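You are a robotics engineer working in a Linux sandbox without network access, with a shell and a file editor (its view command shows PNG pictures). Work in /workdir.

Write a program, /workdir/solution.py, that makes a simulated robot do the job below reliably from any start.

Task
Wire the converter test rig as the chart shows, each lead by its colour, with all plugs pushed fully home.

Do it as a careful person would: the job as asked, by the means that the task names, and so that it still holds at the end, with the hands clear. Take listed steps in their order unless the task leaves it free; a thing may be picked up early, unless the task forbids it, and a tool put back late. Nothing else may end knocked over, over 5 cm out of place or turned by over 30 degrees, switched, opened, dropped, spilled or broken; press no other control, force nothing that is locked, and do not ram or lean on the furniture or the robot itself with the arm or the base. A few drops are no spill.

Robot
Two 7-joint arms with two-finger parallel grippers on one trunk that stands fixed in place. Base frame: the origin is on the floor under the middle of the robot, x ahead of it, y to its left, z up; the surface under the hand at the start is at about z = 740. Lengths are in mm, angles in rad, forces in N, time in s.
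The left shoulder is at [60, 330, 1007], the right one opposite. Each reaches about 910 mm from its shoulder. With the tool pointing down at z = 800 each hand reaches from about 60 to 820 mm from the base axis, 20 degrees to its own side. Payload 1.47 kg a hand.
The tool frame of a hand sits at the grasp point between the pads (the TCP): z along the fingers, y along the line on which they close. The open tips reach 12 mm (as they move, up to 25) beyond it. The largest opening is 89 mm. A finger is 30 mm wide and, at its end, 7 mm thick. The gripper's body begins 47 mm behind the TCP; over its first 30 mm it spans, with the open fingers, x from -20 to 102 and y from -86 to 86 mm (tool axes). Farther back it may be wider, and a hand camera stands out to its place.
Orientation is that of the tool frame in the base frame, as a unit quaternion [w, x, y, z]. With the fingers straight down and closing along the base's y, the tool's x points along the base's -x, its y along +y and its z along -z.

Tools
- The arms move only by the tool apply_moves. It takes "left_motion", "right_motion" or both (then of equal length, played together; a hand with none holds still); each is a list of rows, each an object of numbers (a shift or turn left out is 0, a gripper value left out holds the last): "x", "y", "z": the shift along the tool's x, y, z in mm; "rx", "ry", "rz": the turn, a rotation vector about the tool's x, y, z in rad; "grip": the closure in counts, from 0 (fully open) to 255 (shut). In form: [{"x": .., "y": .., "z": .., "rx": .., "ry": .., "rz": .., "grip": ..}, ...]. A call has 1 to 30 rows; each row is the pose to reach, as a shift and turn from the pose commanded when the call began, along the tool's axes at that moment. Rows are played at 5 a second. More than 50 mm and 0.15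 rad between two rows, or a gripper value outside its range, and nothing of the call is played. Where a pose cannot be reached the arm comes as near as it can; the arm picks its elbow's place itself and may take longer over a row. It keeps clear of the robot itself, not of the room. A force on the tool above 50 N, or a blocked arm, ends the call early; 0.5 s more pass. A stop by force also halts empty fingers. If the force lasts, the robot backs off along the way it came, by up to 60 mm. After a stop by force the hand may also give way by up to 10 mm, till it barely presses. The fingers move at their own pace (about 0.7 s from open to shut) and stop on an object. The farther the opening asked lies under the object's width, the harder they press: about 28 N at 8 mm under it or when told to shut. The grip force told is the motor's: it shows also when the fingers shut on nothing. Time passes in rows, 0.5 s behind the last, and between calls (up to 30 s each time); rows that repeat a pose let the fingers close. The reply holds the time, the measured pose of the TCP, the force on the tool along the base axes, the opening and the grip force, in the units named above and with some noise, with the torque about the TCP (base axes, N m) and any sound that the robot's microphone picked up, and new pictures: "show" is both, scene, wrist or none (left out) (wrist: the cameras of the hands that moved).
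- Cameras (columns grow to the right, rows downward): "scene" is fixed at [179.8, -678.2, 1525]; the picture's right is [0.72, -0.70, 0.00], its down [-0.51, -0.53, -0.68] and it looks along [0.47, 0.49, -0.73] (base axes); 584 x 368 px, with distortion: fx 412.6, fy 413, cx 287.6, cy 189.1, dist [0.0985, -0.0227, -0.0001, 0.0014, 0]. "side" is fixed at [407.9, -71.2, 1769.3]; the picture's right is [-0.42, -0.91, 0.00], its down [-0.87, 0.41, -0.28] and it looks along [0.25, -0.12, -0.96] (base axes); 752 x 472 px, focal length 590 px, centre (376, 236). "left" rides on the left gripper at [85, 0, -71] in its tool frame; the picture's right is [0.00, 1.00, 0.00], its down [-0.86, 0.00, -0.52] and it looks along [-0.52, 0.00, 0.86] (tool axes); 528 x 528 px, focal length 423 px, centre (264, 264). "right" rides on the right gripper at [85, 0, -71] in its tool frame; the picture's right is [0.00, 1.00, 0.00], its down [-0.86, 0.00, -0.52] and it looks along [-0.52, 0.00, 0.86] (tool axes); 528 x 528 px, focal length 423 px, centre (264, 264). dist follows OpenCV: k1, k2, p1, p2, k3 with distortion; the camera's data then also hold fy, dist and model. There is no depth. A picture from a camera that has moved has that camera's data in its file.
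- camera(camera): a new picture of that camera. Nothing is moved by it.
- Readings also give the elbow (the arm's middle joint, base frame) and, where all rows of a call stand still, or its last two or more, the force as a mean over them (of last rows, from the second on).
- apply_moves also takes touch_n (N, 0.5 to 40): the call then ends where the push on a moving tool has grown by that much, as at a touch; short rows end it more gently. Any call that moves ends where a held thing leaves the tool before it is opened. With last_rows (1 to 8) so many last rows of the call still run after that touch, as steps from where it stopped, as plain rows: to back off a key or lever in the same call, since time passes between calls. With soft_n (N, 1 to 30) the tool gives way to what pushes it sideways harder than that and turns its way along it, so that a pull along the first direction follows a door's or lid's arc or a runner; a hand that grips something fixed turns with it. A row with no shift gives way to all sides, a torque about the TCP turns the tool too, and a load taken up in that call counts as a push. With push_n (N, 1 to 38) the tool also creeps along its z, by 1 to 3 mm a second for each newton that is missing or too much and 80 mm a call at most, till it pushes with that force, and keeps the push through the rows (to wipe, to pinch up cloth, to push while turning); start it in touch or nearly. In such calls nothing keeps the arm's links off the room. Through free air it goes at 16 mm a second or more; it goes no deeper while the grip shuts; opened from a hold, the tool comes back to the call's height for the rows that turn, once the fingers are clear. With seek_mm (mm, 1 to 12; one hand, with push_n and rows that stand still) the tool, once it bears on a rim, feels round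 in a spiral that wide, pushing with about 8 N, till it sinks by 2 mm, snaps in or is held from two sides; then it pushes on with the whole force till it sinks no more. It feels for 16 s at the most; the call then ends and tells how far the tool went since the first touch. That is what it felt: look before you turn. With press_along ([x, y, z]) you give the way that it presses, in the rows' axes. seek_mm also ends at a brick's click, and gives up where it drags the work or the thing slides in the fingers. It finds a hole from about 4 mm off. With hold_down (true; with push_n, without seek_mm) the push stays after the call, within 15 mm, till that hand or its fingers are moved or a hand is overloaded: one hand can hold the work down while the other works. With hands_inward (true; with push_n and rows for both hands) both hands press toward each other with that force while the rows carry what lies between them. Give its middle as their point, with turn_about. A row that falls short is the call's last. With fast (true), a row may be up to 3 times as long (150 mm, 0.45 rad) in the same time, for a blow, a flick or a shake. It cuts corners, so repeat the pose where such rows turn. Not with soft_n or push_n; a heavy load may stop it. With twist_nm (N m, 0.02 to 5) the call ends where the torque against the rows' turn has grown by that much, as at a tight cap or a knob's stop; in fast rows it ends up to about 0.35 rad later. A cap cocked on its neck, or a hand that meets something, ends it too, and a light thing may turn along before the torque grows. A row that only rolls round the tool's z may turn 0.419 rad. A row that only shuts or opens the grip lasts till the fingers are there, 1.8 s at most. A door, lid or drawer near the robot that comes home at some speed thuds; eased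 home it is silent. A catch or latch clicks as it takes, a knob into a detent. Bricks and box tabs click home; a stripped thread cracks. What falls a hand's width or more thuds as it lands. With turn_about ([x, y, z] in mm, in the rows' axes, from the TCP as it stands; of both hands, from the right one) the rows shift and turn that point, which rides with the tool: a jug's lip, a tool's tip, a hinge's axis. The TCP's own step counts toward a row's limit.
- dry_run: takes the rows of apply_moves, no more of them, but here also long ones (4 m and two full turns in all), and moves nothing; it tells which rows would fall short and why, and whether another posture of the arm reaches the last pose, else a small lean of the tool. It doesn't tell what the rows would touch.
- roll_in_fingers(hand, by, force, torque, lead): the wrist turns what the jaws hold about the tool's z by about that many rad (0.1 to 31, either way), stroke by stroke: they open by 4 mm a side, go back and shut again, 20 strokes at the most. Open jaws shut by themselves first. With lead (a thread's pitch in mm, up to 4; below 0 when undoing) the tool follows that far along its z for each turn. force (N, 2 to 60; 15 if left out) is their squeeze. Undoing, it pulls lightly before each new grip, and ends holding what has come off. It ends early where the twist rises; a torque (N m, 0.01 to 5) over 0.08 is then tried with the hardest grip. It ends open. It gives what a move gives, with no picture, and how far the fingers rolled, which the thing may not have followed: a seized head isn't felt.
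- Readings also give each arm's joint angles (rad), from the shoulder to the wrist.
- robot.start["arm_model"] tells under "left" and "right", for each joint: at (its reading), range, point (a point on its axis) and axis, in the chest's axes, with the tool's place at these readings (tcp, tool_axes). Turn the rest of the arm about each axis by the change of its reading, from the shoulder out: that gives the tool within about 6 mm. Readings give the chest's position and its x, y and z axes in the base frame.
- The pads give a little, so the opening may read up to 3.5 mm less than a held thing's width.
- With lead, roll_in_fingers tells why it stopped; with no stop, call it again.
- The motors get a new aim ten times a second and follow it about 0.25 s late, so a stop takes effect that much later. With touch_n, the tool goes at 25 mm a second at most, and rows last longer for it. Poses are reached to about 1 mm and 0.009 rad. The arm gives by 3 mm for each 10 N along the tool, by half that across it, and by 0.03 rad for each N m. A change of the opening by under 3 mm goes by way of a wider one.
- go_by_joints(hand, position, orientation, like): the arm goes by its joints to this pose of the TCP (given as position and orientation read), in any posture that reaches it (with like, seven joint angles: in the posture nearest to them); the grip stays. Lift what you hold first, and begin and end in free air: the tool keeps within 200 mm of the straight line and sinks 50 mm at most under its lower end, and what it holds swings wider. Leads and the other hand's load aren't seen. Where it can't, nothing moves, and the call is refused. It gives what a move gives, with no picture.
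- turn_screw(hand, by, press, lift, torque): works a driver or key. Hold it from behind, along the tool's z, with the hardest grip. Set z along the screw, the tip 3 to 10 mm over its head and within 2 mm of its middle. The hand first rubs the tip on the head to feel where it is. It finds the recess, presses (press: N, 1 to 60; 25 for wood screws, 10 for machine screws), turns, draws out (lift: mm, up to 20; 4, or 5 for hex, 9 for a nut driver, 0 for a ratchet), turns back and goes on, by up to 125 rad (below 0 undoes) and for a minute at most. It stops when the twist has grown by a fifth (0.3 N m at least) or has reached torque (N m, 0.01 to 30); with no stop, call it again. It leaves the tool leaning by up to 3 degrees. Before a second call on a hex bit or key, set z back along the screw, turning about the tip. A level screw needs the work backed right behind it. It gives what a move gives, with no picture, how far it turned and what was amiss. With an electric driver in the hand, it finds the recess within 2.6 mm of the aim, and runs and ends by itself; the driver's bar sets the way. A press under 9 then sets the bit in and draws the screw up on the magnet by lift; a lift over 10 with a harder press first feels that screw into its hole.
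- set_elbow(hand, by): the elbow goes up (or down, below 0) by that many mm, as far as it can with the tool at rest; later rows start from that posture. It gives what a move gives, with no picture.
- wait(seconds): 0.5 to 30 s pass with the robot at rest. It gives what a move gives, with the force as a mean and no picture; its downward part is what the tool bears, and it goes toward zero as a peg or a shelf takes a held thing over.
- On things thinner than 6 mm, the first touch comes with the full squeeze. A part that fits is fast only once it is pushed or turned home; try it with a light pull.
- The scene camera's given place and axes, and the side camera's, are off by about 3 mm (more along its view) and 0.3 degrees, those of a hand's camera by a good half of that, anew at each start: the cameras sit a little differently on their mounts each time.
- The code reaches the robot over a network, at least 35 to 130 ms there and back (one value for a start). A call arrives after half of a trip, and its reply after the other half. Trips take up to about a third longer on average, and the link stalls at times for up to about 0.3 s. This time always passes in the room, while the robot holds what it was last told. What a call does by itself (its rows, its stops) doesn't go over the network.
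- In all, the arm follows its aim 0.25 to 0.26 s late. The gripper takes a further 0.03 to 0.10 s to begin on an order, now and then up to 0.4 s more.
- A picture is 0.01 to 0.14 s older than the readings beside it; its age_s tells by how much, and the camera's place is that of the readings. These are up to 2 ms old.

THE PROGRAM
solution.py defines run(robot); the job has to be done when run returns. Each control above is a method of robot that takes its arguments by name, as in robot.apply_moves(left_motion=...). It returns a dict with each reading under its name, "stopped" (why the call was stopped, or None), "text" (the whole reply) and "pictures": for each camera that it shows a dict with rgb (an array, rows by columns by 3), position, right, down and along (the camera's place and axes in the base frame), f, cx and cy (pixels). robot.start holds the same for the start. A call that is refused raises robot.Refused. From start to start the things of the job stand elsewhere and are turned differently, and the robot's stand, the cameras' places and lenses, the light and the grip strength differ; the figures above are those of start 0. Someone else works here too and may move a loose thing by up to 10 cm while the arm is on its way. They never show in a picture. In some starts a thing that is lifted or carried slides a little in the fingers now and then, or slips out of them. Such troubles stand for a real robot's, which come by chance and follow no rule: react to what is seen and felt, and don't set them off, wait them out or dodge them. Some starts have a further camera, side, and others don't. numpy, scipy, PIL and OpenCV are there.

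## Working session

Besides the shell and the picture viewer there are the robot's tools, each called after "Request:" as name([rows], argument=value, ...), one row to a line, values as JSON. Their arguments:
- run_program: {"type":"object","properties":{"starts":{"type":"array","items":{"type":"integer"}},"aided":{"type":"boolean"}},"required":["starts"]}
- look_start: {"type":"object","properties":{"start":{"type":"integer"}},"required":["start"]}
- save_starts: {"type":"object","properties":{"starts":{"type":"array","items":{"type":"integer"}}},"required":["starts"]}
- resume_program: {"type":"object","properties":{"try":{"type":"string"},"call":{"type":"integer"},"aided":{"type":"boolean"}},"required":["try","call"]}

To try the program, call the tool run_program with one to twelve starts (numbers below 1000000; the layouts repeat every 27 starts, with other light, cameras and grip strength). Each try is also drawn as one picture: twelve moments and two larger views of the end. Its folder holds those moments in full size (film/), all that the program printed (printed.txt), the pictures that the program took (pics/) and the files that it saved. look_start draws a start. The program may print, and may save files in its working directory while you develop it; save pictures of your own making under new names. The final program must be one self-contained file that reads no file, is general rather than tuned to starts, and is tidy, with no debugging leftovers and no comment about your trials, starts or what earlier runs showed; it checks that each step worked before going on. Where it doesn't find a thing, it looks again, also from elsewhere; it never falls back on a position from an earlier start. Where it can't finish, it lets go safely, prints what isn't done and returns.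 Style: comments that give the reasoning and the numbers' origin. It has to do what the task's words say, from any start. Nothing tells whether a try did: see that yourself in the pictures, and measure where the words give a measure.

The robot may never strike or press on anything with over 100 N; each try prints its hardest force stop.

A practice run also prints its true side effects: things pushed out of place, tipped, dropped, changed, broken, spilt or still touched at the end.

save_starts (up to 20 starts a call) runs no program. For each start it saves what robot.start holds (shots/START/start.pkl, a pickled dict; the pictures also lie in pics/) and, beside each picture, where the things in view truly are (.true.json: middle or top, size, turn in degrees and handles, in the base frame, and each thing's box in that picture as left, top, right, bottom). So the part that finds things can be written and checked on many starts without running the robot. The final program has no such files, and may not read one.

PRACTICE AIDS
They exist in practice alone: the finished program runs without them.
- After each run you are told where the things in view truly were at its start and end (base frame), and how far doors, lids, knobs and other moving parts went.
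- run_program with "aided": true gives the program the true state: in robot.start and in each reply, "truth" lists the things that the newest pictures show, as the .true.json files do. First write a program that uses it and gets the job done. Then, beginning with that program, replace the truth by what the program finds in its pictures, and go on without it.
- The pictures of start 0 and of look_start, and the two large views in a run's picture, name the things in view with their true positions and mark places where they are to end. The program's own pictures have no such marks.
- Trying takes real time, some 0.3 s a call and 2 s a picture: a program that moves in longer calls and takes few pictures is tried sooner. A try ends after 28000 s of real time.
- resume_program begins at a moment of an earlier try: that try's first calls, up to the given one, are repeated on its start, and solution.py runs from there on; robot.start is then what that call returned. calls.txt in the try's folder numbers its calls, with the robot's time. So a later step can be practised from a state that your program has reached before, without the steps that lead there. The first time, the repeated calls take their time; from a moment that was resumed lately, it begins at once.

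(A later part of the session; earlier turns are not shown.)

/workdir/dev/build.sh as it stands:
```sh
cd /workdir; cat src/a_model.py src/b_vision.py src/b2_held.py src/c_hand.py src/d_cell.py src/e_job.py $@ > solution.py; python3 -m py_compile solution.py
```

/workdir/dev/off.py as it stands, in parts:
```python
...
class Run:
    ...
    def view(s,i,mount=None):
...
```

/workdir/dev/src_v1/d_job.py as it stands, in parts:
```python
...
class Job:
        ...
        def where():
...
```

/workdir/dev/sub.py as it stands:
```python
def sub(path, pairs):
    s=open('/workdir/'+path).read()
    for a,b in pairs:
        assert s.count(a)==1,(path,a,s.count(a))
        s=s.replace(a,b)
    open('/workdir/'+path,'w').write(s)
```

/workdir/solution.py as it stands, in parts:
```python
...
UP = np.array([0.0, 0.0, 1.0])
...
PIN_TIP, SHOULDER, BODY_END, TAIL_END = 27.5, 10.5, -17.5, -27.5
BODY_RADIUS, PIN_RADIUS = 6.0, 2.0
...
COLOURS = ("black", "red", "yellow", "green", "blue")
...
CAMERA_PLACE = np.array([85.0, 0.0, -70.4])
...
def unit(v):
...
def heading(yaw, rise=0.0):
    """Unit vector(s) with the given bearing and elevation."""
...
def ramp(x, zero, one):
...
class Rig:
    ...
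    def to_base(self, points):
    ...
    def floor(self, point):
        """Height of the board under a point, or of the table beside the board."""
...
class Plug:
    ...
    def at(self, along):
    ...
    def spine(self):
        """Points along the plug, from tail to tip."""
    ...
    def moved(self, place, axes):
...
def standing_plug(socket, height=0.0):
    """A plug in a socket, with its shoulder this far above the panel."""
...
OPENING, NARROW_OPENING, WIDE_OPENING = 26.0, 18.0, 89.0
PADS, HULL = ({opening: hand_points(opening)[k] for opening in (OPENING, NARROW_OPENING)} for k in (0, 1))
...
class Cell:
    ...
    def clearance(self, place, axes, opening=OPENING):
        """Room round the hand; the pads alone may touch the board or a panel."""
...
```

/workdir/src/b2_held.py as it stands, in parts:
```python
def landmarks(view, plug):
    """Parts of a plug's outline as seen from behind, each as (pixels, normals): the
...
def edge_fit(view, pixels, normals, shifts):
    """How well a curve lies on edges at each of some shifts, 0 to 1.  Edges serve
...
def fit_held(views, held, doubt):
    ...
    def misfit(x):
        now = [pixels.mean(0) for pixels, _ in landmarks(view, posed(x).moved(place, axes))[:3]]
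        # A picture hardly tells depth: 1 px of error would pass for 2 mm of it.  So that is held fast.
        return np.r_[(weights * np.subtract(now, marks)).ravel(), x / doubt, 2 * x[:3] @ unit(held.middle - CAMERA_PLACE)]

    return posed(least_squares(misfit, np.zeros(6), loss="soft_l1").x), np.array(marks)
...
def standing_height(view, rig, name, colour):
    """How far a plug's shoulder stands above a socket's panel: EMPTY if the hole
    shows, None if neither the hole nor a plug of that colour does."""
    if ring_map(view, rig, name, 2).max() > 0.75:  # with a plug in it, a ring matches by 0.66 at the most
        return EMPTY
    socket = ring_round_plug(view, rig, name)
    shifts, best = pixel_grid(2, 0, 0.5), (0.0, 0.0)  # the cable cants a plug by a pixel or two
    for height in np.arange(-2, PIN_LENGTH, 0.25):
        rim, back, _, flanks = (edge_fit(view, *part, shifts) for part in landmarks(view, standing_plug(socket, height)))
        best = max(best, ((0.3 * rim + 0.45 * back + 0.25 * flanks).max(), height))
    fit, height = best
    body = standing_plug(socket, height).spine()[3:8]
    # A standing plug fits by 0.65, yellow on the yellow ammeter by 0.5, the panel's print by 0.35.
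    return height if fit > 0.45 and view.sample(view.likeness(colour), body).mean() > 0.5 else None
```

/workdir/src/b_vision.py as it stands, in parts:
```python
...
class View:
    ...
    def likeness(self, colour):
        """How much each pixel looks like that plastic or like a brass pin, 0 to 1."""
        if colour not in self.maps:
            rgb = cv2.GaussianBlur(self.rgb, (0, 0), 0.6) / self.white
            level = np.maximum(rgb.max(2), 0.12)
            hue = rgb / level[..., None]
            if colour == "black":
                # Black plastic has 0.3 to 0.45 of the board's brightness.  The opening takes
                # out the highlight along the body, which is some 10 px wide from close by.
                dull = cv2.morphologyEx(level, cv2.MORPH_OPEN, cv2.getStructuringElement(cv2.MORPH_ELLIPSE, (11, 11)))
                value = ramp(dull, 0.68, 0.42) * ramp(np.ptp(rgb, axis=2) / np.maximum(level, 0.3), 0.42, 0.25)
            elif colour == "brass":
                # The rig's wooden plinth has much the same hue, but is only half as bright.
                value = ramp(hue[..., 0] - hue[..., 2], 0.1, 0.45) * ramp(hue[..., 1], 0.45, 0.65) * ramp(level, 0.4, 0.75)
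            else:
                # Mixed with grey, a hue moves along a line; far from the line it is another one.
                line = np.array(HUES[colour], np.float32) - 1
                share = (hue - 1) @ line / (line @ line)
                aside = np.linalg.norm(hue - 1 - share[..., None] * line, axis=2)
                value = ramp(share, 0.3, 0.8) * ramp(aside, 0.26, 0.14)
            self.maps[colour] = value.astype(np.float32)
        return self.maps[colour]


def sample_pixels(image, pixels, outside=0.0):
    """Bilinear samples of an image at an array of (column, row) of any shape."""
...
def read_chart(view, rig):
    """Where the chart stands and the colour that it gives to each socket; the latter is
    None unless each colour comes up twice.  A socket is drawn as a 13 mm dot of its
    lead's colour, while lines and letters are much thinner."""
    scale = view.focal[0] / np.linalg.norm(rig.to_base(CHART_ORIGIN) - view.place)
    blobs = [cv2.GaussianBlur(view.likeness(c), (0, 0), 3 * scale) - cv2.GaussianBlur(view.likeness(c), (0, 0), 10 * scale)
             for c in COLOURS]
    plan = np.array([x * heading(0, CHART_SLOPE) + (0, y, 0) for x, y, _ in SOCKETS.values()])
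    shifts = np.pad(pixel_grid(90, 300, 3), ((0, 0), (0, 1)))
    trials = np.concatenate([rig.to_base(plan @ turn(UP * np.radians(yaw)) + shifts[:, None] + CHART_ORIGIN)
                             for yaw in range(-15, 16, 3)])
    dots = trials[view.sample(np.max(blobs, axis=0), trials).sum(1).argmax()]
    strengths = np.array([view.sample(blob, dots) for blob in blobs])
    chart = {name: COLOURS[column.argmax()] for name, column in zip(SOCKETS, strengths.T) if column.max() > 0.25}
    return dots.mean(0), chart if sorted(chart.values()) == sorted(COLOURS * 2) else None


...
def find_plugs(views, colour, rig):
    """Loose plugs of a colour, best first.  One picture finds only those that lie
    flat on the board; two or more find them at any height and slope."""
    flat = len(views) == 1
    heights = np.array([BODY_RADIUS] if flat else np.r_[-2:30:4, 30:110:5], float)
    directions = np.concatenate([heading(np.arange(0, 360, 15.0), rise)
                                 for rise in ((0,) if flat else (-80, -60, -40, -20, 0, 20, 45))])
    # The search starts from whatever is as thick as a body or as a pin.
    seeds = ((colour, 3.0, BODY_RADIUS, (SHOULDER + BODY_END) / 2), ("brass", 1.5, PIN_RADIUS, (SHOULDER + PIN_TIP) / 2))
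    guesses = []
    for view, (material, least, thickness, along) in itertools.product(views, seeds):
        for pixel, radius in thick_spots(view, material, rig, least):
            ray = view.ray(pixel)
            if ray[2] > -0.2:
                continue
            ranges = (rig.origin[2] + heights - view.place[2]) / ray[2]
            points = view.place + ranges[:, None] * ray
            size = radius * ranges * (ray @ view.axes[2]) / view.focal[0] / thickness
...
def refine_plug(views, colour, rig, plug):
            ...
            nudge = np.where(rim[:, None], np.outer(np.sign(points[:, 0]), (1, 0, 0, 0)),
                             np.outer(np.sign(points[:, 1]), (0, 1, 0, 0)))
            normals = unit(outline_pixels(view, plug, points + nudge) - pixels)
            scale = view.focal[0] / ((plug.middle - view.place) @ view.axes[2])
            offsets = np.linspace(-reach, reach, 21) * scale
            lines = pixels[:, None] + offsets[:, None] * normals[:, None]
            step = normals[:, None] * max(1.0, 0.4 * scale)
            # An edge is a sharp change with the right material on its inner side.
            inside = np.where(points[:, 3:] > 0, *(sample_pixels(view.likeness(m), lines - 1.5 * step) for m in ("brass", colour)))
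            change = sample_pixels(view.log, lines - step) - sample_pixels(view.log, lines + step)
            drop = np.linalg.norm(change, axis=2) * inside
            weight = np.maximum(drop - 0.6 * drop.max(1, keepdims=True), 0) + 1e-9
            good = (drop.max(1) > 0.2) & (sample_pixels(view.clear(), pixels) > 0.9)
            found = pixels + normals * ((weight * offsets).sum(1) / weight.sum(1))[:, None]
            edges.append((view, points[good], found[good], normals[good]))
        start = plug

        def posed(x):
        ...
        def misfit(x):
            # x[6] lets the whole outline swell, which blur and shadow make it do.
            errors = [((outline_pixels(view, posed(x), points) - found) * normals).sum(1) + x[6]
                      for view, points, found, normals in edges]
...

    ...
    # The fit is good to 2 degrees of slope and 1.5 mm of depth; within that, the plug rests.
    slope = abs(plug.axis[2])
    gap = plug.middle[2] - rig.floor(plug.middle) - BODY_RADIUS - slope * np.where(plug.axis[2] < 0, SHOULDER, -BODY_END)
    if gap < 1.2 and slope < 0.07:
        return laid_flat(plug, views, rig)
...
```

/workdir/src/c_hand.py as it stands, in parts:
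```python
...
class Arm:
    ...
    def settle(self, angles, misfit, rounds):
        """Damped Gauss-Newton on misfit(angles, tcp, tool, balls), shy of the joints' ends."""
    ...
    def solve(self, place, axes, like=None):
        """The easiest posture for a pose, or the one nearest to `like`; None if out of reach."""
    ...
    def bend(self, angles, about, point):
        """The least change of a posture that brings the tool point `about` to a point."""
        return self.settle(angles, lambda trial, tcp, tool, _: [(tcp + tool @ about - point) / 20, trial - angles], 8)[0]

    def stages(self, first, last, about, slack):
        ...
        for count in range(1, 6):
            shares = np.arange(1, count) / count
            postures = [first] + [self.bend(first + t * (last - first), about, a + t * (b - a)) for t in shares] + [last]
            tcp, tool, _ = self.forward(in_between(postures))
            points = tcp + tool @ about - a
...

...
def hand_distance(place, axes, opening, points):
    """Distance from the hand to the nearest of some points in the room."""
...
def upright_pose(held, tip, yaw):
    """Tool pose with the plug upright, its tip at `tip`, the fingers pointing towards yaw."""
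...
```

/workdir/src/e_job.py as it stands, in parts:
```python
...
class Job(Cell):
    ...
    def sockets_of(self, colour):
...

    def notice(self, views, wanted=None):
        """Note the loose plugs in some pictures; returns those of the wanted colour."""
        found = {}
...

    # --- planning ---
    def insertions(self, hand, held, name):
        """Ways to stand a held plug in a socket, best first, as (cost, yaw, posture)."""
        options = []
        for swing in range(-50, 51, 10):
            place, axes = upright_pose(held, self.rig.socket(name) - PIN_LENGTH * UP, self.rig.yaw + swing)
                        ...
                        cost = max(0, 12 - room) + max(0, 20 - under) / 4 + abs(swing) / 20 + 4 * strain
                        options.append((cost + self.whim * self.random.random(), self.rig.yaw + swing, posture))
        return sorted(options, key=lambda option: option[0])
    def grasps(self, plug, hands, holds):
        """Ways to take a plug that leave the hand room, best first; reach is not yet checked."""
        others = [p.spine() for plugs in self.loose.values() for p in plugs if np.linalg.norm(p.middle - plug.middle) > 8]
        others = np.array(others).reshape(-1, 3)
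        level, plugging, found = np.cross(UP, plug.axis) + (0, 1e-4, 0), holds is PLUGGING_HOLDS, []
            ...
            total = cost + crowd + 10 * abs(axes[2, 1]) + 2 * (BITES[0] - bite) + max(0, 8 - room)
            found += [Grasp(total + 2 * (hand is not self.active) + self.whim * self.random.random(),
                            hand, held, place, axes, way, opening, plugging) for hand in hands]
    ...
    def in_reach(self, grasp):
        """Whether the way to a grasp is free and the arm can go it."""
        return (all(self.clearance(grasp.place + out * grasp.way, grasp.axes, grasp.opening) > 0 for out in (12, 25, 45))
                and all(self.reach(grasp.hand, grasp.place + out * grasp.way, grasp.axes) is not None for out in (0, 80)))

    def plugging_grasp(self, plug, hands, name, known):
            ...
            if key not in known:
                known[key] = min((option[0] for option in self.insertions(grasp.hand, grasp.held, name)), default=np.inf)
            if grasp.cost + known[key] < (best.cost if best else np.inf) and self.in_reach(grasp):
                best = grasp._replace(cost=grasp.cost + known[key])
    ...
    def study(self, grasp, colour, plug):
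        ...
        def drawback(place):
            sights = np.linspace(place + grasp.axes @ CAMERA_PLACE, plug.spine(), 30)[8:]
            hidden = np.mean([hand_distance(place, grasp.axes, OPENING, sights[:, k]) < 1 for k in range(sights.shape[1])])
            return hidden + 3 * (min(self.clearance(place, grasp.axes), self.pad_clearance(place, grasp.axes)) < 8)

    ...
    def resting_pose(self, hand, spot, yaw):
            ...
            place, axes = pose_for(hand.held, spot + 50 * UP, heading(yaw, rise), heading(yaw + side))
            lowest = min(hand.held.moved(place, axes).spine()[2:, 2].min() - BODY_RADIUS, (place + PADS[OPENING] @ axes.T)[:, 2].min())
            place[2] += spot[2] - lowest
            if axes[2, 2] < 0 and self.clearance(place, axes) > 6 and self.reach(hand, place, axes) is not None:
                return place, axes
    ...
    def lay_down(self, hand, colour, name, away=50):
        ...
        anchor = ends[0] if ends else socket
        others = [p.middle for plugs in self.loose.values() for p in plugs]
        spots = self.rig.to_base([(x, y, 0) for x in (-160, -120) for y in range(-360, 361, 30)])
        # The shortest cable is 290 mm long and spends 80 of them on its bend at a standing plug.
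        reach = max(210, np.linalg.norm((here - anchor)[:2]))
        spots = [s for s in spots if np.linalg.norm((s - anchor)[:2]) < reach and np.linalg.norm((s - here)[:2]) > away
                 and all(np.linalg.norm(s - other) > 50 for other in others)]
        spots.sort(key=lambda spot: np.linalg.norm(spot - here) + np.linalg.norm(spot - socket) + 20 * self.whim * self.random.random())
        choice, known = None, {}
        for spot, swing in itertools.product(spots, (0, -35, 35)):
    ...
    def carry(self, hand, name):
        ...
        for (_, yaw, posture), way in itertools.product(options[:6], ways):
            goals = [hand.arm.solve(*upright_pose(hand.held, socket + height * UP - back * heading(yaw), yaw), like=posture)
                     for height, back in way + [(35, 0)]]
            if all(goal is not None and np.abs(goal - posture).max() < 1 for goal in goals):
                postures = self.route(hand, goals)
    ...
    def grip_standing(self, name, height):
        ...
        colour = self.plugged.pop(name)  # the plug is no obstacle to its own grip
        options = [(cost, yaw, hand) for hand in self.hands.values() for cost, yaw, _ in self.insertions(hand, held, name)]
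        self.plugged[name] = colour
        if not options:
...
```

```bash
cd /workdir/dev && python3 - <<'E'
from sub import sub
sub('src/e_job.py',[
('''        spots = self.rig.to_base([(x, y, 0) for x in (-160, -120) for y in range(-360, 361, 30)])
        # The shortest cable is 290 mm long and spends 80 of them on its bend at a standing plug.
        reach = max(210, np.linalg.norm((here - anchor)[:2]))
''','''        if self.sockets_of(colour):  # the shortest cable is 290 mm long and spends 80 of them on its bend at the socket
            rows, reach = (-160, -120), max(210, np.linalg.norm((here - anchor)[:2]))
        else:  # the other plug comes to rest up to 80 mm away, and is to lie clear of the rig as well
            rows, reach = (-170,), np.inf
        spots = self.rig.to_base([(x, y, 0) for x in rows for y in range(-360, 361, 30)])
''')])
E
cd .. && sed -n 1,30p src/e_job.py >/dev/null; python3 - <<'E'
import re
for f in 'a_model b_vision b2_held c_hand d_cell e_job'.split():
    s=open(f'/workdir/src/{f}.py').read()
    print(f,repr(s[:12]),repr(s[-12:]),max(map(len,s.split('\n'))),sum(len(l)>120 for l in s.split('\n')))
E
python3 -m pyflakes solution.py 2>&1 | head -3; sh dev/build.sh; python3 - <<'E'
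import re,ast
s=open('/workdir/solution.py').read(); t=ast.parse(s)
names=set()
for n in ast.walk(t):
    if isinstance(n,(ast.FunctionDef,ast.ClassDef)): names.add(n.name)
    elif isinstance(n,ast.Name) and isinstance(n.ctx,ast.Store): names.add(n.id)
    elif isinstance(n,ast.Attribute) and isinstance(n.ctx,ast.Store): names.add(n.attr)
    elif isinstance(n,ast.arg): names.add(n.arg)
print([n for n in names if len(re.findall(r'\b'+n+r'\b',s))<2])
for fn in ast.walk(t):
    if isinstance(fn,ast.FunctionDef):
        st={n.id for n in ast.walk(fn) if isinstance(n,ast.Name) and isinstance(n.ctx,ast.Store)}|{a.arg for a in fn.args.args}
        ld={n.id for n in ast.walk(fn) if isinstance(n,ast.Name) and isinstance(n.ctx,ast.Load)}
        if st-ld-{'_','self'}: print(fn.name,st-ld-{'_','self'})
for k,l in enumerate(s.split('\n')):
    if len(l)>120: print(k+1,l.strip()[:60],len(l))
E
```

```text
a_model '"""Wire the ' ' * UP, -UP)\n' 110 0
b_vision '\n# ---------' ' else plug\n\n' 131 5
b2_held '\n\ndef landma' '5 else None\n' 122 2
c_hand '\n# ---------' 'yaw - 90))\n\n' 121 2
d_cell '\n\n# --------' '      break\n' 117 0
e_job '\n\n# --------' 'are home.")\n' 136 9
python3.13: No module named pyflakes
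['run']
316 value = ramp(hue[..., 0] - hue[..., 2], 0.1, 0.45) * ramp(hu 123
465 blobs = [cv2.GaussianBlur(view.likeness(c), (0, 0), 3 * scal 123
556 seeds = ((colour, 3.0, BODY_RADIUS, (SHOULDER + BODY_END) /  121
635 inside = np.where(points[:, 3:] > 0, *(sample_pixels(view.li 131
656 gap = plug.middle[2] - rig.floor(plug.middle) - BODY_RADIUS  121
738 return np.r_[(weights * np.subtract(now, marks)).ravel(), x  122
762 rim, back, _, flanks = (edge_fit(view, *part, shifts) for pa 121
854 return self.settle(angles, lambda trial, tcp, tool, _: [(tcp 121
863 postures = [first] + [self.bend(first + t * (last - first),  121
1320 others = [p.spine() for plugs in self.loose.values() for p i 122
1345 return (all(self.clearance(grasp.place + out * grasp.way, gr 121
1346 and all(self.reach(grasp.hand, grasp.place + out * grasp.way 122
1357 known[key] = min((option[0] for option in self.insertions(gr 121
1384 hidden = np.mean([hand_distance(place, grasp.axes, OPENING,  123
1447 lowest = min(hand.held.moved(place, axes).spine()[2:, 2].min 135
1467 spots.sort(key=lambda spot: np.linalg.norm(spot - here) + np 136
1505 goals = [hand.arm.solve(*upright_pose(hand.held, socket + he 124
1607 options = [(cost, yaw, hand) for hand in self.hands.values() 123
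```

```bash
cd /workdir/dev && python3 - <<'E'
from sub import sub
sub('src/b_vision.py',[
("                value = ramp(hue[..., 0] - hue[..., 2], 0.1, 0.45) * ramp(hue[..., 1], 0.45, 0.65) * ramp(level, 0.4, 0.75)\n",
 "                red, green, blue = np.moveaxis(hue, 2, 0)\n                value = ramp(red - blue, 0.1, 0.45) * ramp(green, 0.45, 0.65) * ramp(level, 0.4, 0.75)\n"),
("""    blobs = [cv2.GaussianBlur(view.likeness(c), (0, 0), 3 * scale) - cv2.GaussianBlur(view.likeness(c), (0, 0), 10 * scale)
             for c in COLOURS]
""","""    blobs = [cv2.GaussianBlur(like, (0, 0), 3 * scale) - cv2.GaussianBlur(like, (0, 0), 10 * scale)
             for like in map(view.likeness, COLOURS)]
"""),
("""(SHOULDER + BODY_END) / 2), ("brass", 1.5""","""(SHOULDER + BODY_END) / 2),
             ("brass", 1.5"""),
("""            inside = np.where(points[:, 3:] > 0, *(sample_pixels(view.likeness(m), lines - 1.5 * step) for m in ("brass", colour)))
""","""            brass, plastic = (sample_pixels(view.likeness(m), lines - 1.5 * step) for m in ("brass", colour))
            inside = np.where(points[:, 3:] > 0, brass, plastic)
"""),
("""    gap = plug.middle[2] - rig.floor(plug.middle) - BODY_RADIUS - slope * np.where(plug.axis[2] < 0, SHOULDER, -BODY_END)
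""","""    gap = min(plug.at(SHOULDER)[2], plug.at(BODY_END)[2]) - BODY_RADIUS - rig.floor(plug.middle)
"""),
("""    slope = abs(plug.axis[2])
""",""),
("if gap < 1.2 and slope < 0.07:","if gap < 1.2 and abs(plug.axis[2]) < 0.07:"),
])
sub('src/b2_held.py',[
("""        return np.r_[(weights * np.subtract(now, marks)).ravel(), x / doubt, 2 * x[:3] @ unit(held.middle - CAMERA_PLACE)]
""","""        deeper = x[:3] @ unit(held.middle - CAMERA_PLACE)
        return np.r_[(weights * np.subtract(now, marks)).ravel(), x / doubt, 2 * deeper]
"""),
("""        rim, back, _, flanks = (edge_fit(view, *part, shifts) for part in landmarks(view, standing_plug(socket, height)))
""","""        plug = standing_plug(socket, height)
        rim, back, _, flanks = (edge_fit(view, *part, shifts) for part in landmarks(view, plug))
"""),
])
sub('src/c_hand.py',[
("""        return self.settle(angles, lambda trial, tcp, tool, _: [(tcp + tool @ about - point) / 20, trial - angles], 8)[0]
""","""        def misfit(trial, tcp, tool, _):
            return [(tcp + tool @ about - point) / 20, trial - angles]

        return self.settle(angles, misfit, 8)[0]
"""),
("""            shares = np.arange(1, count) / count
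            postures = [first] + [self.bend(first + t * (last - first), about, a + t * (b - a)) for t in shares] + [last]
""","""            shares = np.arange(1, count) / count
            postures = [first, *(self.bend(first + t * (last - first), about, a + t * (b - a)) for t in shares), last]
"""),
])
sub('src/e_job.py',[
("""        others = [p.spine() for plugs in self.loose.values() for p in plugs if np.linalg.norm(p.middle - plug.middle) > 8]
""","""        others = [p.spine() for p in self.all_loose() if np.linalg.norm(p.middle - plug.middle) > 8]
"""),
("""        others = [p.middle for plugs in self.loose.values() for p in plugs]
""",""),
("all(np.linalg.norm(s - other) > 50 for other in others)]","all(np.linalg.norm(s - p.middle) > 50 for p in self.all_loose())]"),
("""    def notice(self, views, wanted=None):
""","""    def all_loose(self):
        return [plug for plugs in self.loose.values() for plug in plugs]

    def notice(self, views, wanted=None):
"""),
("""        return (all(self.clearance(grasp.place + out * grasp.way, grasp.axes, grasp.opening) > 0 for out in (12, 25, 45))
                and all(self.reach(grasp.hand, grasp.place + out * grasp.way, grasp.axes) is not None for out in (0, 80)))
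""","""        places = grasp.place + np.outer((0, 12, 25, 45, 80), grasp.way)
        return (all(self.clearance(place, grasp.axes, grasp.opening) > 0 for place in places[1:-1])
                and all(self.reach(grasp.hand, place, grasp.axes) is not None for place in places[[0, -1]]))
"""),
("""                known[key] = min((option[0] for option in self.insertions(grasp.hand, grasp.held, name)), default=np.inf)
""","""                known[key] = min((way[0] for way in self.insertions(grasp.hand, grasp.held, name)), default=np.inf)
"""),
("""            sights = np.linspace(place + grasp.axes @ CAMERA_PLACE, plug.spine(), 30)[8:]
            hidden = np.mean([hand_distance(place, grasp.axes, OPENING, sights[:, k]) < 1 for k in range(sights.shape[1])])
""","""            sights = np.linspace(place + grasp.axes @ CAMERA_PLACE, plug.spine(), 30, axis=1)
            hidden = np.mean([hand_distance(place, grasp.axes, OPENING, sight[8:]) < 1 for sight in sights])
"""),
("""            lowest = min(hand.held.moved(place, axes).spine()[2:, 2].min() - BODY_RADIUS, (place + PADS[OPENING] @ axes.T)[:, 2].min())
            place[2] += spot[2] - lowest
""","""            underside = hand.held.moved(place, axes).spine()[2:] - BODY_RADIUS * UP
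            place[2] += spot[2] - np.vstack([underside, place + PADS[OPENING] @ axes.T])[:, 2].min()
"""),
("""        spots.sort(key=lambda spot: np.linalg.norm(spot - here) + np.linalg.norm(spot - socket) + 20 * self.whim * self.random.random())
""","""        spots.sort(key=lambda s: np.linalg.norm(s - here) + np.linalg.norm(s - socket) + 20 * self.noise())
"""),
("cost + self.whim * self.random.random(), self.rig.yaw","cost + self.noise(), self.rig.yaw"),
("(hand is not self.active) + self.whim * self.random.random(),","(hand is not self.active) + self.noise(),"),
("""    # --- planning ---
""","""    # --- planning ---
    def noise(self):
        return self.whim * self.random.random()

"""),
("""            goals = [hand.arm.solve(*upright_pose(hand.held, socket + height * UP - back * heading(yaw), yaw), like=posture)
                     for height, back in way + [(35, 0)]]
""","""            tips = [socket + height * UP - back * heading(yaw) for height, back in way + [(35, 0)]]
            goals = [hand.arm.solve(*upright_pose(hand.held, tip, yaw), like=posture) for tip in tips]
"""),
("""        options = [(cost, yaw, hand) for hand in self.hands.values() for cost, yaw, _ in self.insertions(hand, held, name)]
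""","""        options = [(cost, yaw, hand) for hand in self.hands.values()
                   for cost, yaw, _ in self.insertions(hand, held, name)]
"""),
])
for f in 'a_model b_vision b2_held c_hand d_cell e_job'.split():
    p=f'/workdir/src/{f}.py'; s=open(p).read().strip('\n')+'\n'
    open(p,'w').write(s if f=='a_model' else '\n\n'+s)
E
cd .. && sh dev/build.sh && awk 'length>120{print FILENAME":"NR": "length}' solution.py; sed -n '/^class Job/,$p' solution.py | sed -n '165,330p'
```

```text
        return min(plans, key=lambda plan: plan[0])[1:]

    # --- taking and laying down ---
    def study(self, grasp, colour, plug):
        """Measure a plug from two close pictures, taken either side of the way in."""
        hand, aside = grasp.hand, 38 * heading(bearing(grasp.axes[:, 1]))

        def drawback(place):
            sights = np.linspace(place + grasp.axes @ CAMERA_PLACE, plug.spine(), 30, axis=1)
            hidden = np.mean([hand_distance(place, grasp.axes, OPENING, sight[8:]) < 1 for sight in sights])
            return hidden + 3 * (min(self.clearance(place, grasp.axes), self.pad_clearance(place, grasp.axes)) < 8)

        # Drawn back along its x, the hand gets its fingers out of the camera's way.
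        middles = [grasp.place + 70 * grasp.way + lift * UP - back * grasp.axes[:, 0]
                   for back in (0, 30, 60) for lift in (0, 30, 60)]
        middle = min(middles, key=lambda m: drawback(m + aside) + drawback(m - aside))
        places = sorted((middle + aside, middle - aside), key=lambda place: np.linalg.norm(place - hand.arm.shoulder))
        self.travel(hand, places[0], grasp.axes, OPENING)
        views = [self.snap(hand)]
        hand.play(places[1], grasp.axes, 40.0)  # any baseline serves, so falling short does no harm
        views.append(self.snap(hand))
        plugs = self.notice(views, colour)
        if not plugs:
            raise Trouble(f"the {colour} plug is no longer where it was")
        return refine_plug(views, colour, self.rig, min(plugs, key=lambda p: np.linalg.norm(p.middle - plug.middle)))

    def take(self, colour, name):
        """Find a plug and lift it; True if it is held so that it can go into the socket."""
        self.takes += 1
        plug, grasp = self.plan(self.search(colour, name), name)
        for _ in range(3):
            before = grasp
            plug, grasp = self.plan([self.study(grasp, colour, plug)], name)
            if (grasp.hand is before.hand and np.linalg.norm(grasp.place - before.place) < 25
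                    and np.linalg.norm(turn_between(grasp.axes, before.axes)) < 0.45):
                break
        else:  # two grasps take turns at being the best
            self.travel(grasp.hand, grasp.place + 80 * grasp.way, grasp.axes, OPENING)
        hand = grasp.hand
        # Near the rig the fingers feel their way from farther off, past standing plugs and cables.
        out = 22 if self.rig.distance(plug.middle, skip=("table", "board")) > 30 else 60
        hand.move(grasp.place + out * grasp.way, grasp.axes, opening=grasp.opening)
        if hand.feel(grasp.place - hand.place, 2 + self.takes, step=2.5):
            hand.move(hand.place + 0.5 * grasp.way)
        short = (hand.measured()[0] - grasp.place) @ grasp.way
        if short > 4.5:
            raise Trouble(f"the fingers met something {short:.0f} mm short of the {colour} plug")
        width = hand.open_to(0)
        if not hand.grips():
            self.misses.append(plug.middle)
            raise Trouble(f"the fingers shut to {width} mm, not on the {colour} plug")
        self.takes = 0
        # The pads have centred the plug; the picture corrects the rest.
        view = self.snap(hand)
        held = plug.seen_from(*view.tool_pose())
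        hand.held = Plug(held.middle * (1, 0, 1), held.axis * (1, 0, 1))
        self.loose[colour] = [p for p in self.loose[colour] if np.linalg.norm(p.middle - plug.middle) > 15]
        self.disturb(colour)
        # A wider grip has caught a cable as well; a short one holds by the pads' corners only.
        sound = grasp.plugging and width < 2 * BODY_RADIUS + 1.3 and short < 2.5
        fit = sound and fit_held([view], hand.held, 0.7)
        hand.move(hand.place + max(out, 40) * grasp.way, step=15)
        if sound and not fit:  # a module or a cable may have been in the camera's way
            fit = fit_held([self.snap(hand)], hand.held, 2.0)
        if fit:
            hand.held, hand.marks = fit
        return bool(fit)

    def resting_pose(self, hand, spot, yaw):
        """A pose that sets the held plug down at a spot as flat as the hand allows, or None."""
        for rise, side in itertools.product((0, -20, 20, -40, -60), (90, -90)):
            place, axes = pose_for(hand.held, spot + 50 * UP, heading(yaw, rise), heading(yaw + side))
            underside = hand.held.moved(place, axes).spine()[2:] - BODY_RADIUS * UP
            place[2] += spot[2] - np.vstack([underside, place + PADS[OPENING] @ axes.T])[:, 2].min()
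            if axes[2, 2] < 0 and self.clearance(place, axes) > 6 and self.reach(hand, place, axes) is not None:
                return place, axes
        return None

    def lay_down(self, hand, colour, name, away=50):
        """Put the held plug on a free part of the board from which it can go into its
        socket, at least so far away from where it is now."""
        here, socket = hand.held.moved(*hand.measured()).middle, self.rig.socket(name)
        ends = [self.rig.socket(n) for n in self.sockets_of(colour)] + [p.middle for p in self.loose[colour]]
        anchor = ends[0] if ends else socket
        if self.sockets_of(colour):  # the shortest cable is 290 mm long and spends 80 of them on its bend at the socket
            rows, reach = (-160, -120), max(210, np.linalg.norm((here - anchor)[:2]))
        else:  # the other plug comes to rest up to 80 mm away, and is to lie clear of the rig as well
            rows, reach = (-170,), np.inf
        spots = self.rig.to_base([(x, y, 0) for x in rows for y in range(-360, 361, 30)])
        spots = [s for s in spots if np.linalg.norm((s - anchor)[:2]) < reach and np.linalg.norm((s - here)[:2]) > away
                 and all(np.linalg.norm(s - p.middle) > 50 for p in self.all_loose())]
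        spots.sort(key=lambda s: np.linalg.norm(s - here) + np.linalg.norm(s - socket) + 20 * self.noise())
        choice, known = None, {}
        for spot, swing in itertools.product(spots, (0, -35, 35)):
            yaw = bearing(spot - anchor - 60 * heading(self.rig.yaw)) + swing  # as its cable would have it
            pose = self.resting_pose(hand, spot, yaw)
            if pose:
                choice = choice or pose
                # Let go, a plug is drawn back some 20 mm by its cable and swings to either side.
                outcomes = [Plug(spot - 20 * heading(yaw) + BODY_RADIUS * UP, heading(yaw + off)) for off in (-25, 25)]
                if all(self.plugging_grasp(plug, self.hands.values(), name, known) for plug in outcomes):
                    choice = pose
                    break
        if not choice:
            raise Trouble(f"there is no place to lay the {colour} plug down")
        self.travel(hand, choice[0] + 30 * UP, choice[1], OPENING)
        hand.feel(-34 * UP, 3, step=3)
        self.let_go(hand, colour)
        hand.move(hand.place + 50 * UP, step=15)

    def let_go(self, hand, colour):
        """Open the fingers and remember where the plug was held last."""
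        plug = hand.held.moved(*hand.measured())
        self.loose[colour].insert(0, Plug(np.append(plug.middle[:2], self.rig.origin[2]), plug.axis))
        hand.held = None
        hand.open_to(OPENING)

    # --- plugging in ---
    def carry(self, hand, name):
        """Stand the held plug 35 mm over its socket, coming from the front, where no
        cable arches.  Returns the yaw of the fingers."""
        socket, depth = self.rig.socket(name), SOCKETS[name][0]
        options = self.insertions(hand, hand.held, name)
        options.sort(key=lambda option: option[0] + np.abs(option[2] - hand.angles()).max())
        # Ways in, each by its corner as (height, distance before the socket).  A plug that is nearly there needs none.
        ways = [[(35, 60 + depth)], [(35, 35 + depth)], [(70, 20)]]
        if np.linalg.norm(hand.held.moved(*hand.measured()).at(PIN_TIP) - socket - 35 * UP) < 25:
            ways.insert(0, [])
        for (_, yaw, posture), way in itertools.product(options[:6], ways):
            tips = [socket + height * UP - back * heading(yaw) for height, back in way + [(35, 0)]]
            goals = [hand.arm.solve(*upright_pose(hand.held, tip, yaw), like=posture) for tip in tips]
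            if all(goal is not None and np.abs(goal - posture).max() < 1 for goal in goals):
                postures = self.route(hand, goals)
                if postures:
                    hand.glide(postures)
                    return yaw
        raise Trouble(f"the hand has no free way to {name}")

    def has_slipped(self, hand, view):
        """A plug that stays put in the fingers keeps its rim to 1 px and its back to 2 px."""
        if not hand.grips():
            raise Trouble("the plug has left the fingers")
        fit = fit_held([view], hand.held, 4.0)
        return not fit or (np.abs(fit[1] - hand.marks)[:2].max(1) > (1.5, 2.6)).any()

    def measure_hold(self, hand, view):
        views, start = [view], hand.place
        for side in (-1, 1):
            hand.move(start + 10 * UP + 12 * side * hand.axes[:, 1])
            views.append(self.snap(hand))
        fit = fit_held(views, hand.held, 4.0)
        if not fit:
            raise Trouble("the plug has slid out of its place in the fingers")
        hand.held, hand.marks = fit

    def find_hole(self, hand, name, yaw, view, doubt):
        """Set the pin down where the hole most likely is, until it sinks in.  The hole
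        draws it in from 1 mm off, so each miss rules out that much.  The pin is lifted
        between tries: dragged over the panel, the plug would turn in the fingers."""
        def tip_in(pose):
            return pose[0] + pose[1] @ hand.held.at(PIN_TIP)

        ring = find_ring(view, self.rig, name)
        # Aim by what this one picture shows, so that the arm's own errors drop out.
        aim = (self.rig.socket(name) if ring is None else ring) + tip_in(hand.measured()) - tip_in(view.tool_pose())
        grid = pixel_grid(6, 6, 0.25)
```

```bash
cd /workdir && sh dev/build.sh && grep -c "" solution.py && grep -n -i "dev\b\|pickle\|open(\|trace\|practice\|start [0-9]" solution.py; md5sum solution.py
```

```text
1805
58e563d6a816a26c4bfc13d2104e7560  solution.py
```

Request:
run_program(starts=[100,105,110,115,120,125])

```text
start 100: the program ran to its end; ended at 458 s after 332 calls; force stops 0; side effects: none; picture: runs/021_start100/film.png
truly, at the start (base frame, mm): red patch lead middle [690.0, 89.0, 751.0]; red banana plug middle [598.0, 67.0, 754.0], turned -92.0 degrees; red banana plug middle [597.0, 107.0, 754.0], turned 92.0 degrees; yellow patch lead middle [582.0, -158.0, 751.0]; yellow banana plug middle [560.0, -65.0, 754.0], turned 178.0 degrees; yellow banana plug middle [600.0, -64.0, 754.0], turned 5.0 degrees; black patch lead middle [689.0, 174.0, 750.0]; black banana plug middle [575.0, 151.0, 754.0], turned -89.0 degrees; black banana plug middle [574.0, 191.0, 754.0], turned 92.0 degrees; green patch lead middle [704.0, -430.0, 751.0]; green banana plug middle [611.0, -453.0, 754.0], turned -95.0 degrees; green banana plug middle [610.0, -413.0, 754.0], turned 97.0 degrees; blue patch lead middle [711.0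, -515.0, 751.0]; blue banana plug middle [613.0, -538.0, 754.0], turned -90.0 degrees; blue banana plug middle [612.0, -498.0, 754.0], turned -89.0 degrees
truly, at the end (base frame, mm): red patch lead middle [696.0, -17.0, 843.0]; red banana plug middle [704.0, -1.0, 821.0], turned -8.0 degrees; red banana plug middle [706.0, -97.0, 811.0], turned -42.0 degrees; yellow patch lead middle [760.0, -163.0, 893.0]; yellow banana plug middle [764.0, -194.0, 805.0], turned 68.0 degrees; yellow banana plug middle [707.0, -137.0, 811.0], turned 6.0 degrees; black patch lead middle [688.0, -91.0, 818.0]; black banana plug middle [705.0, -40.0, 821.0], turned -3.0 degrees; black banana plug middle [709.0, -195.0, 805.0], turned -45.0 degrees; green patch lead middle [767.0, -299.0, 865.0]; green banana plug middle [765.0, -244.0, 805.0], turned 25.0 degrees; green banana plug middle [712.0, -303.0, 801.0], turned 14.0 degrees; blue patch lead middle [747.0, -298.0, 877.0]; blue banana plug middle [710.0, -245.0, 805.0], turned 50.0 degrees; blue banana plug middle [713.0, -343.0, 801.0], turned 16.0 degrees
The yellow plug is in AMMETER COM.
The yellow plug is in CONVERTER IN +.
The green plug is in LOAD 1.
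The green plug has slid in the fingers.
The green plug is in CONVERTER OUT +.
The black plug is in SUPPLY -.
The black plug is in CONVERTER IN -.
The red plug is in SUPPLY +.
The red plug is in AMMETER A.
The blue plug is in LOAD 2.
The blue plug is in CONVERTER OUT -.
All ten plugs are home.

start 105: the program ran to its end; ended at 485 s after 339 calls; force stops 0; side effects: none; picture: runs/021_start105/film.png
truly, at the start (base frame, mm): red patch lead middle [621.0, -73.0, 751.0]; red banana plug middle [527.0, -87.0, 754.0], turned -97.0 degrees; red banana plug middle [530.0, -47.0, 754.0], turned 87.0 degrees; yellow patch lead middle [491.0, -309.0, 751.0]; yellow banana plug middle [478.0, -215.0, 754.0], turned 173.0 degrees; yellow banana plug middle [518.0, -217.0, 754.0], turned 0.0 degrees; black patch lead middle [627.0, 12.0, 750.0]; black banana plug middle [513.0, -1.0, 754.0], turned -94.0 degrees; black banana plug middle [515.0, 39.0, 754.0], turned 87.0 degrees; green patch lead middle [588.0, -591.0, 751.0]; green banana plug middle [493.0, -606.0, 754.0], turned -101.0 degrees; green banana plug middle [496.0, -566.0, 754.0], turned 92.0 degrees; blue patch lead middle [587.0, -677.0, 751.0]; blue banana plug middle [487.0, -691.0, 754.0], turned -95.0 degrees; blue banana plug middle [490.0, -651.0, 754.0], turned -95.0 degrees; converter test rig middle [650.0, -335.0, 783.0], turned -94.0 degrees
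truly, at the end (base frame, mm): red patch lead middle [627.0, -183.0, 841.0]; red banana plug middle [627.0, -164.0, 821.0], turned -9.0 degrees; red banana plug middle [620.0, -260.0, 811.0], turned -64.0 degrees; yellow patch lead middle [675.0, -326.0, 888.0]; yellow banana plug middle [669.0, -362.0, 805.0], turned 60.0 degrees; yellow banana plug middle [618.0, -300.0, 811.0], turned 1.0 degrees; black patch lead middle [605.0, -252.0, 820.0]; black banana plug middle [624.0, -204.0, 821.0], turned 0.0 degrees; black banana plug middle [614.0, -358.0, 805.0], turned -77.0 degrees; green patch lead middle [662.0, -466.0, 867.0]; green banana plug middle [666.0, -412.0, 805.0], turned 21.0 degrees; green banana plug middle [607.0, -466.0, 801.0], turned 9.0 degrees; blue patch lead middle [601.0, -492.0, 828.0]; blue banana plug middle [611.0, -408.0, 805.0], turned 52.0 degrees; blue banana plug middle [605.0, -506.0, 801.0], turned 4.0 degrees; test rig kit board middle [591.0, -332.0, 744.0], turned -94.0 degrees
The yellow plug is in AMMETER COM.
The yellow plug is in CONVERTER IN +.
The green plug is in LOAD 1.
The green plug is in CONVERTER OUT +.
The black plug is in SUPPLY -.
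The black plug is in CONVERTER IN -.
The red plug is in SUPPLY +.
The red plug is in AMMETER A.
The blue plug is in LOAD 2.
The blue plug is in CONVERTER OUT -.
All ten plugs are home.

start 110: the program ran to its end; ended at 471 s after 323 calls; force stops 0; side effects: none; picture: runs/021_start110/film.png
truly, at the start (base frame, mm): red patch lead middle [668.0, -24.0, 751.0]; red banana plug middle [575.0, -44.0, 754.0], turned -93.0 degrees; red banana plug middle [574.0, -5.0, 754.0], turned 91.0 degrees; yellow patch lead middle [556.0, -269.0, 751.0]; yellow banana plug middle [535.0, -175.0, 754.0], turned 177.0 degrees; yellow banana plug middle [575.0, -175.0, 754.0], turned 4.0 degrees; black patch lead middle [667.0, 61.0, 750.0]; black banana plug middle [554.0, 40.0, 754.0], turned -90.0 degrees; black banana plug middle [554.0, 80.0, 754.0], turned 91.0 degrees; green patch lead middle [673.0, -543.0, 751.0]; green banana plug middle [579.0, -564.0, 754.0], turned -96.0 degrees; green banana plug middle [579.0, -524.0, 754.0], turned 96.0 degrees; blue patch lead middle [679.0, -628.0, 751.0]; blue banana plug middle [580.0, -649.0, 754.0], turned -91.0 degrees; blue banana plug middle [580.0, -609.0, 754.0], turned -90.0 degrees
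truly, at the end (base frame, mm): red patch lead middle [685.0, -134.0, 841.0]; red banana plug middle [680.0, -114.0, 821.0], turned -23.0 degrees; red banana plug middle [681.0, -211.0, 811.0], turned -54.0 degrees; yellow patch lead middle [737.0, -273.0, 890.0]; yellow banana plug middle [737.0, -308.0, 805.0], turned 71.0 degrees; yellow banana plug middle [681.0, -250.0, 811.0], turned 5.0 degrees; black patch lead middle [665.0, -201.0, 822.0]; black banana plug middle [680.0, -154.0, 821.0], turned 0.0 degrees; black banana plug middle [682.0, -309.0, 805.0], turned -62.0 degrees; green patch lead middle [737.0, -413.0, 867.0]; green banana plug middle [737.0, -358.0, 805.0], turned 29.0 degrees; green banana plug middle [683.0, -417.0, 801.0], turned 9.0 degrees; blue patch lead middle [706.0, -413.0, 886.0]; blue banana plug middle [682.0, -359.0, 805.0], turned 50.0 degrees; blue banana plug middle [683.0, -457.0, 801.0], turned 17.0 degrees; test rig kit board middle [656.0, -284.0, 744.0], turned -89.0 degrees
The yellow plug is in AMMETER COM.
The yellow plug is in CONVERTER IN +.
The green plug is in LOAD 1.
The green plug is in CONVERTER OUT +.
The black plug is in SUPPLY -.
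The black plug is in CONVERTER IN -.
The red plug is in SUPPLY +.
The red plug is in AMMETER A.
The blue plug is in LOAD 2.
The blue plug is in CONVERTER OUT -.
All ten plugs are home.

start 115: the program ran to its end; ended at 476 s after 350 calls; force stops 0; side effects: none; picture: runs/021_start115/film.png
truly, at the start (base frame, mm): red patch lead middle [649.0, 20.0, 751.0]; red banana plug middle [555.0, 1.0, 754.0], turned -94.0 degrees; red banana plug middle [556.0, 41.0, 754.0], turned 90.0 degrees; yellow patch lead middle [532.0, -223.0, 751.0]; yellow banana plug middle [514.0, -129.0, 754.0], turned 176.0 degrees; yellow banana plug middle [554.0, -130.0, 754.0], turned 3.0 degrees; black patch lead middle [650.0, 105.0, 750.0]; black banana plug middle [536.0, 86.0, 754.0], turned -91.0 degrees; black banana plug middle [537.0, 126.0, 754.0], turned 90.0 degrees; green patch lead middle [645.0, -499.0, 751.0]; green banana plug middle [551.0, -519.0, 754.0], turned -97.0 degrees; green banana plug middle [551.0, -479.0, 754.0], turned 95.0 degrees; blue patch lead middle [649.0, -585.0, 751.0]; blue banana plug middle [550.0, -604.0, 754.0], turned -92.0 degrees; blue banana plug middle [550.0, -564.0, 754.0], turned -91.0 degrees; test rig kit board middle [633.0, -240.0, 744.0], turned -91.0 degrees
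truly, at the end (base frame, mm): red patch lead middle [660.0, -91.0, 838.0]; red banana plug middle [659.0, -70.0, 821.0], turned -13.0 degrees; red banana plug middle [659.0, -167.0, 811.0], turned -75.0 degrees; yellow patch lead middle [706.0, -237.0, 895.0]; yellow banana plug middle [713.0, -266.0, 805.0], turned 66.0 degrees; yellow banana plug middle [658.0, -207.0, 811.0], turned -1.0 degrees; black patch lead middle [645.0, -157.0, 824.0]; black banana plug middle [659.0, -110.0, 821.0], turned 3.0 degrees; black banana plug middle [658.0, -265.0, 804.0], turned -75.0 degrees; green patch lead middle [711.0, -371.0, 867.0]; green banana plug middle [712.0, -316.0, 805.0], turned 23.0 degrees; green banana plug middle [657.0, -373.0, 801.0], turned 13.0 degrees; blue patch lead middle [693.0, -369.0, 876.0]; blue banana plug middle [658.0, -315.0, 805.0], turned 57.0 degrees; blue banana plug middle [657.0, -413.0, 801.0], turned 11.0 degrees; test rig kit board middle [633.0, -240.0, 744.0], turned -91.0 degrees
The yellow plug is in AMMETER COM.
The yellow plug is in CONVERTER IN +.
The green plug has slid in the fingers.
The green plug is in LOAD 1.
The green plug is in CONVERTER OUT +.
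The black plug is in SUPPLY -.
The black plug has slid in the fingers.
The black plug is in CONVERTER IN -.
The red plug is in SUPPLY +.
The red plug has slid in the fingers.
The red plug is in AMMETER A.
The blue plug is in LOAD 2.
The blue plug is in CONVERTER OUT -.
All ten plugs are home.

start 120: the program ran to its end; ended at 494 s after 338 calls; force stops 0; side effects: none; picture: runs/021_start120/film.png
truly, at the start (base frame, mm): red patch lead middle [685.0, 132.0, 751.0]; red banana plug middle [593.0, 109.0, 754.0], turned -91.0 degrees; red banana plug middle [591.0, 149.0, 754.0], turned 93.0 degrees; yellow patch lead middle [579.0, -116.0, 751.0]; yellow banana plug middle [557.0, -23.0, 754.0], turned 179.0 degrees; yellow banana plug middle [597.0, -22.0, 754.0], turned 5.0 degrees; black patch lead middle [683.0, 217.0, 750.0]; black banana plug middle [570.0, 193.0, 754.0], turned -89.0 degrees; black banana plug middle [569.0, 233.0, 754.0], turned 92.0 degrees; green patch lead middle [703.0, -387.0, 751.0]; green banana plug middle [610.0, -411.0, 754.0], turned -95.0 degrees; green banana plug middle [609.0, -371.0, 754.0], turned 97.0 degrees; blue patch lead middle [711.0, -472.0, 751.0]; blue banana plug middle [613.0, -496.0, 754.0], turned -89.0 degrees; blue banana plug middle [612.0, -456.0, 754.0], turned -89.0 degrees
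truly, at the end (base frame, mm): red patch lead middle [692.0, 26.0, 844.0]; red banana plug middle [700.0, 42.0, 821.0], turned -4.0 degrees; red banana plug middle [703.0, -55.0, 811.0], turned -57.0 degrees; yellow patch lead middle [771.0, -102.0, 875.0]; yellow banana plug middle [761.0, -151.0, 805.0], turned 66.0 degrees; yellow banana plug middle [704.0, -94.0, 812.0], turned -7.0 degrees; black patch lead middle [686.0, -48.0, 820.0]; black banana plug middle [701.0, 2.0, 821.0], turned 6.0 degrees; black banana plug middle [706.0, -152.0, 805.0], turned -46.0 degrees; green patch lead middle [762.0, -255.0, 871.0]; green banana plug middle [763.0, -201.0, 805.0], turned 27.0 degrees; green banana plug middle [710.0, -260.0, 801.0], turned 10.0 degrees; blue patch lead middle [742.0, -255.0, 880.0]; blue banana plug middle [708.0, -202.0, 805.0], turned 50.0 degrees; blue banana plug middle [711.0, -300.0, 801.0], turned 9.0 degrees
The yellow plug is in AMMETER COM.
The yellow plug has slid in the fingers.
The yellow plug is in CONVERTER IN +.
The green plug is in LOAD 1.
The green plug is in CONVERTER OUT +.
The black plug is in SUPPLY -.
The black plug is in CONVERTER IN -.
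The red plug is in SUPPLY +.
The red plug is in AMMETER A.
The blue plug is in LOAD 2.
The blue plug is in CONVERTER OUT -.
All ten plugs are home.

start 125: the program ran to its end; ended at 544 s after 400 calls; force stops 0; side effects: none; picture: runs/021_start125/film.png
truly, at the start (base frame, mm): red patch lead middle [610.0, 79.0, 751.0]; red banana plug middle [516.0, 64.0, 754.0], turned -96.0 degrees; red banana plug middle [518.0, 104.0, 754.0], turned 88.0 degrees; yellow patch lead middle [484.0, -159.0, 751.0]; yellow banana plug middle [469.0, -65.0, 754.0], turned 174.0 degrees; yellow banana plug middle [509.0, -67.0, 754.0], turned 1.0 degrees; black patch lead middle [615.0, 164.0, 750.0]; black banana plug middle [500.0, 150.0, 754.0], turned -94.0 degrees; black banana plug middle [502.0, 189.0, 754.0], turned 88.0 degrees; green patch lead middle [585.0, -440.0, 751.0]; green banana plug middle [491.0, -456.0, 754.0], turned -100.0 degrees; green banana plug middle [493.0, -416.0, 754.0], turned 93.0 degrees; blue patch lead middle [586.0, -525.0, 751.0]; blue banana plug middle [486.0, -541.0, 754.0], turned -94.0 degrees; blue banana plug middle [488.0, -501.0, 754.0], turned -94.0 degrees; converter test rig middle [644.0, -183.0, 783.0], turned -93.0 degrees
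truly, at the end (base frame, mm): red patch lead middle [614.0, -57.0, 893.0]; red banana plug middle [617.0, -12.0, 821.0], turned -10.0 degrees; red banana plug middle [612.0, -108.0, 811.0], turned -53.0 degrees; yellow patch lead middle [678.0, -163.0, 871.0]; yellow banana plug middle [663.0, -209.0, 804.0], turned 49.0 degrees; yellow banana plug middle [610.0, -148.0, 810.0], turned -9.0 degrees; black patch lead middle [597.0, -100.0, 821.0]; black banana plug middle [615.0, -51.0, 820.0], turned 7.0 degrees; black banana plug middle [608.0, -206.0, 805.0], turned -77.0 degrees; green patch lead middle [659.0, -315.0, 862.0]; green banana plug middle [660.0, -259.0, 805.0], turned 23.0 degrees; green banana plug middle [602.0, -314.0, 801.0], turned 10.0 degrees; blue patch lead middle [592.0, -331.0, 817.0]; blue banana plug middle [605.0, -256.0, 805.0], turned 68.0 degrees; blue banana plug middle [601.0, -354.0, 801.0], turned -8.0 degrees; test rig kit board middle [584.0, -180.0, 744.0], turned -93.0 degrees
The yellow plug is in AMMETER COM.
The yellow plug is in CONVERTER IN +.
The green plug is in LOAD 1.
The green plug has slid in the fingers.
The green plug has slid in the fingers.
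The green plug is in CONVERTER OUT +.
The black plug is in SUPPLY -.
The black plug has slid in the fingers.
The black plug is in CONVERTER IN -.
The red plug is in SUPPLY +.
The red plug is in AMMETER A.
The blue plug has slid in the fingers.
LOAD 2: the right arm refused a move: it found no way there; nothing moved.
Going on, although the right arm refused a move: it found no way there; nothing moved.
LOAD 2: the right arm refused a move: it found no way there; nothing moved.
Going on, although the right arm refused a move: it found no way there; nothing moved.
The blue plug has slid in the fingers.
The blue plug is in LOAD 2.
The blue plug is in CONVERTER OUT -.
All ten plugs are home.
```

```bash
cd /workdir; grep -n -i "refus" runs/021_start125/calls.txt | cut -c1-200 | head; sed -n '1,3p;322,345p' runs/021_start125/calls.txt | cut -c1-170; grep -h -B7 "REFUSED" runs/0*/trace.txt | grep -v "^   >" | sed -E 's/F=.*//' | cut -c1-150 | tail -24
```

```text
1 3.7 s go_by_joints
2 7.2 s go_by_joints
3 7.9 s go_by_joints
322 444.1 s apply_moves
323 445.7 s go_by_joints
324 449.3 s apply_moves
325 450.5 s apply_moves
326 452.0 s apply_moves
327 453.7 s go_by_joints
328 455.4 s go_by_joints
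329 456.9 s apply_moves
330 457.0 s camera
331 458.2 s go_by_joints
332 458.2 s camera
333 461.2 s apply_moves
334 462.8 s go_by_joints
335 462.8 s camera
336 463.8 s apply_moves
337 463.9 s camera
338 466.4 s apply_moves
339 469.7 s apply_moves
340 470.9 s apply_moves
341 470.9 s camera
342 472.3 s apply_moves
343 474.0 s go_by_joints
344 475.4 s go_by_joints
345 476.7 s go_by_joints
103 apply_moves R n=1 t=150.9 p=[714, -170, 878] q=[0.12, 0.79, 0.02, 2.05, -0.28, -1.0, 0.06] e=1178 w=12.1 
104 camera right
105 apply_moves R n=1 t=152.0 p=[724, -190, 879] q=[0.07, 0.8, 0.01, 2.02, -0.35, -0.99, 0.09] e=1173 w=12.1 
106 camera right
107 go_by_joints R n=0 t=154.0 p=[704, -189, 882] q=[0.3, 0.56, -0.0, 2.15, 0.26, -0.61, -0.49] e=1228 w=12.1 
108 go_by_joints R n=0 t=155.5 p=[687, -195, 884] q=[0.4, 0.43, -0.06, 2.09, 0.78, -0.18, -1.0] e=1251 w=12.1 
109 go_by_joints REFUSED it found no way there; nothing moved
--
713 camera right
714 apply_moves R n=1 t=1009.0 p=[703, -159, 885] q=[0.39, 0.75, -0.03, 2.09, 0.28, -1.0, -0.08] e=1186 w=12.2 
715 camera right
716 go_by_joints R n=0 t=1010.4 p=[703, -161, 916] q=[0.39, 0.7, -0.03, 2.11, 0.3, -1.03, -0.08] e=1199 w=12.2 
717 go_by_joints R n=0 t=1011.8 p=[708, -164, 920] q=[0.28, 0.54, -0.11, 2.14, -0.25, -0.68, 0.49] e=1231 w=12.2 
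718 go_by_joints R n=0 t=1013.2 p=[712, -158, 924] q=[0.25, 0.45, -0.15, 1.99, -0.82, -0.25, 1.09] e=1249 w=12.2 
719 go_by_joints REFUSED it found no way there; nothing moved
```

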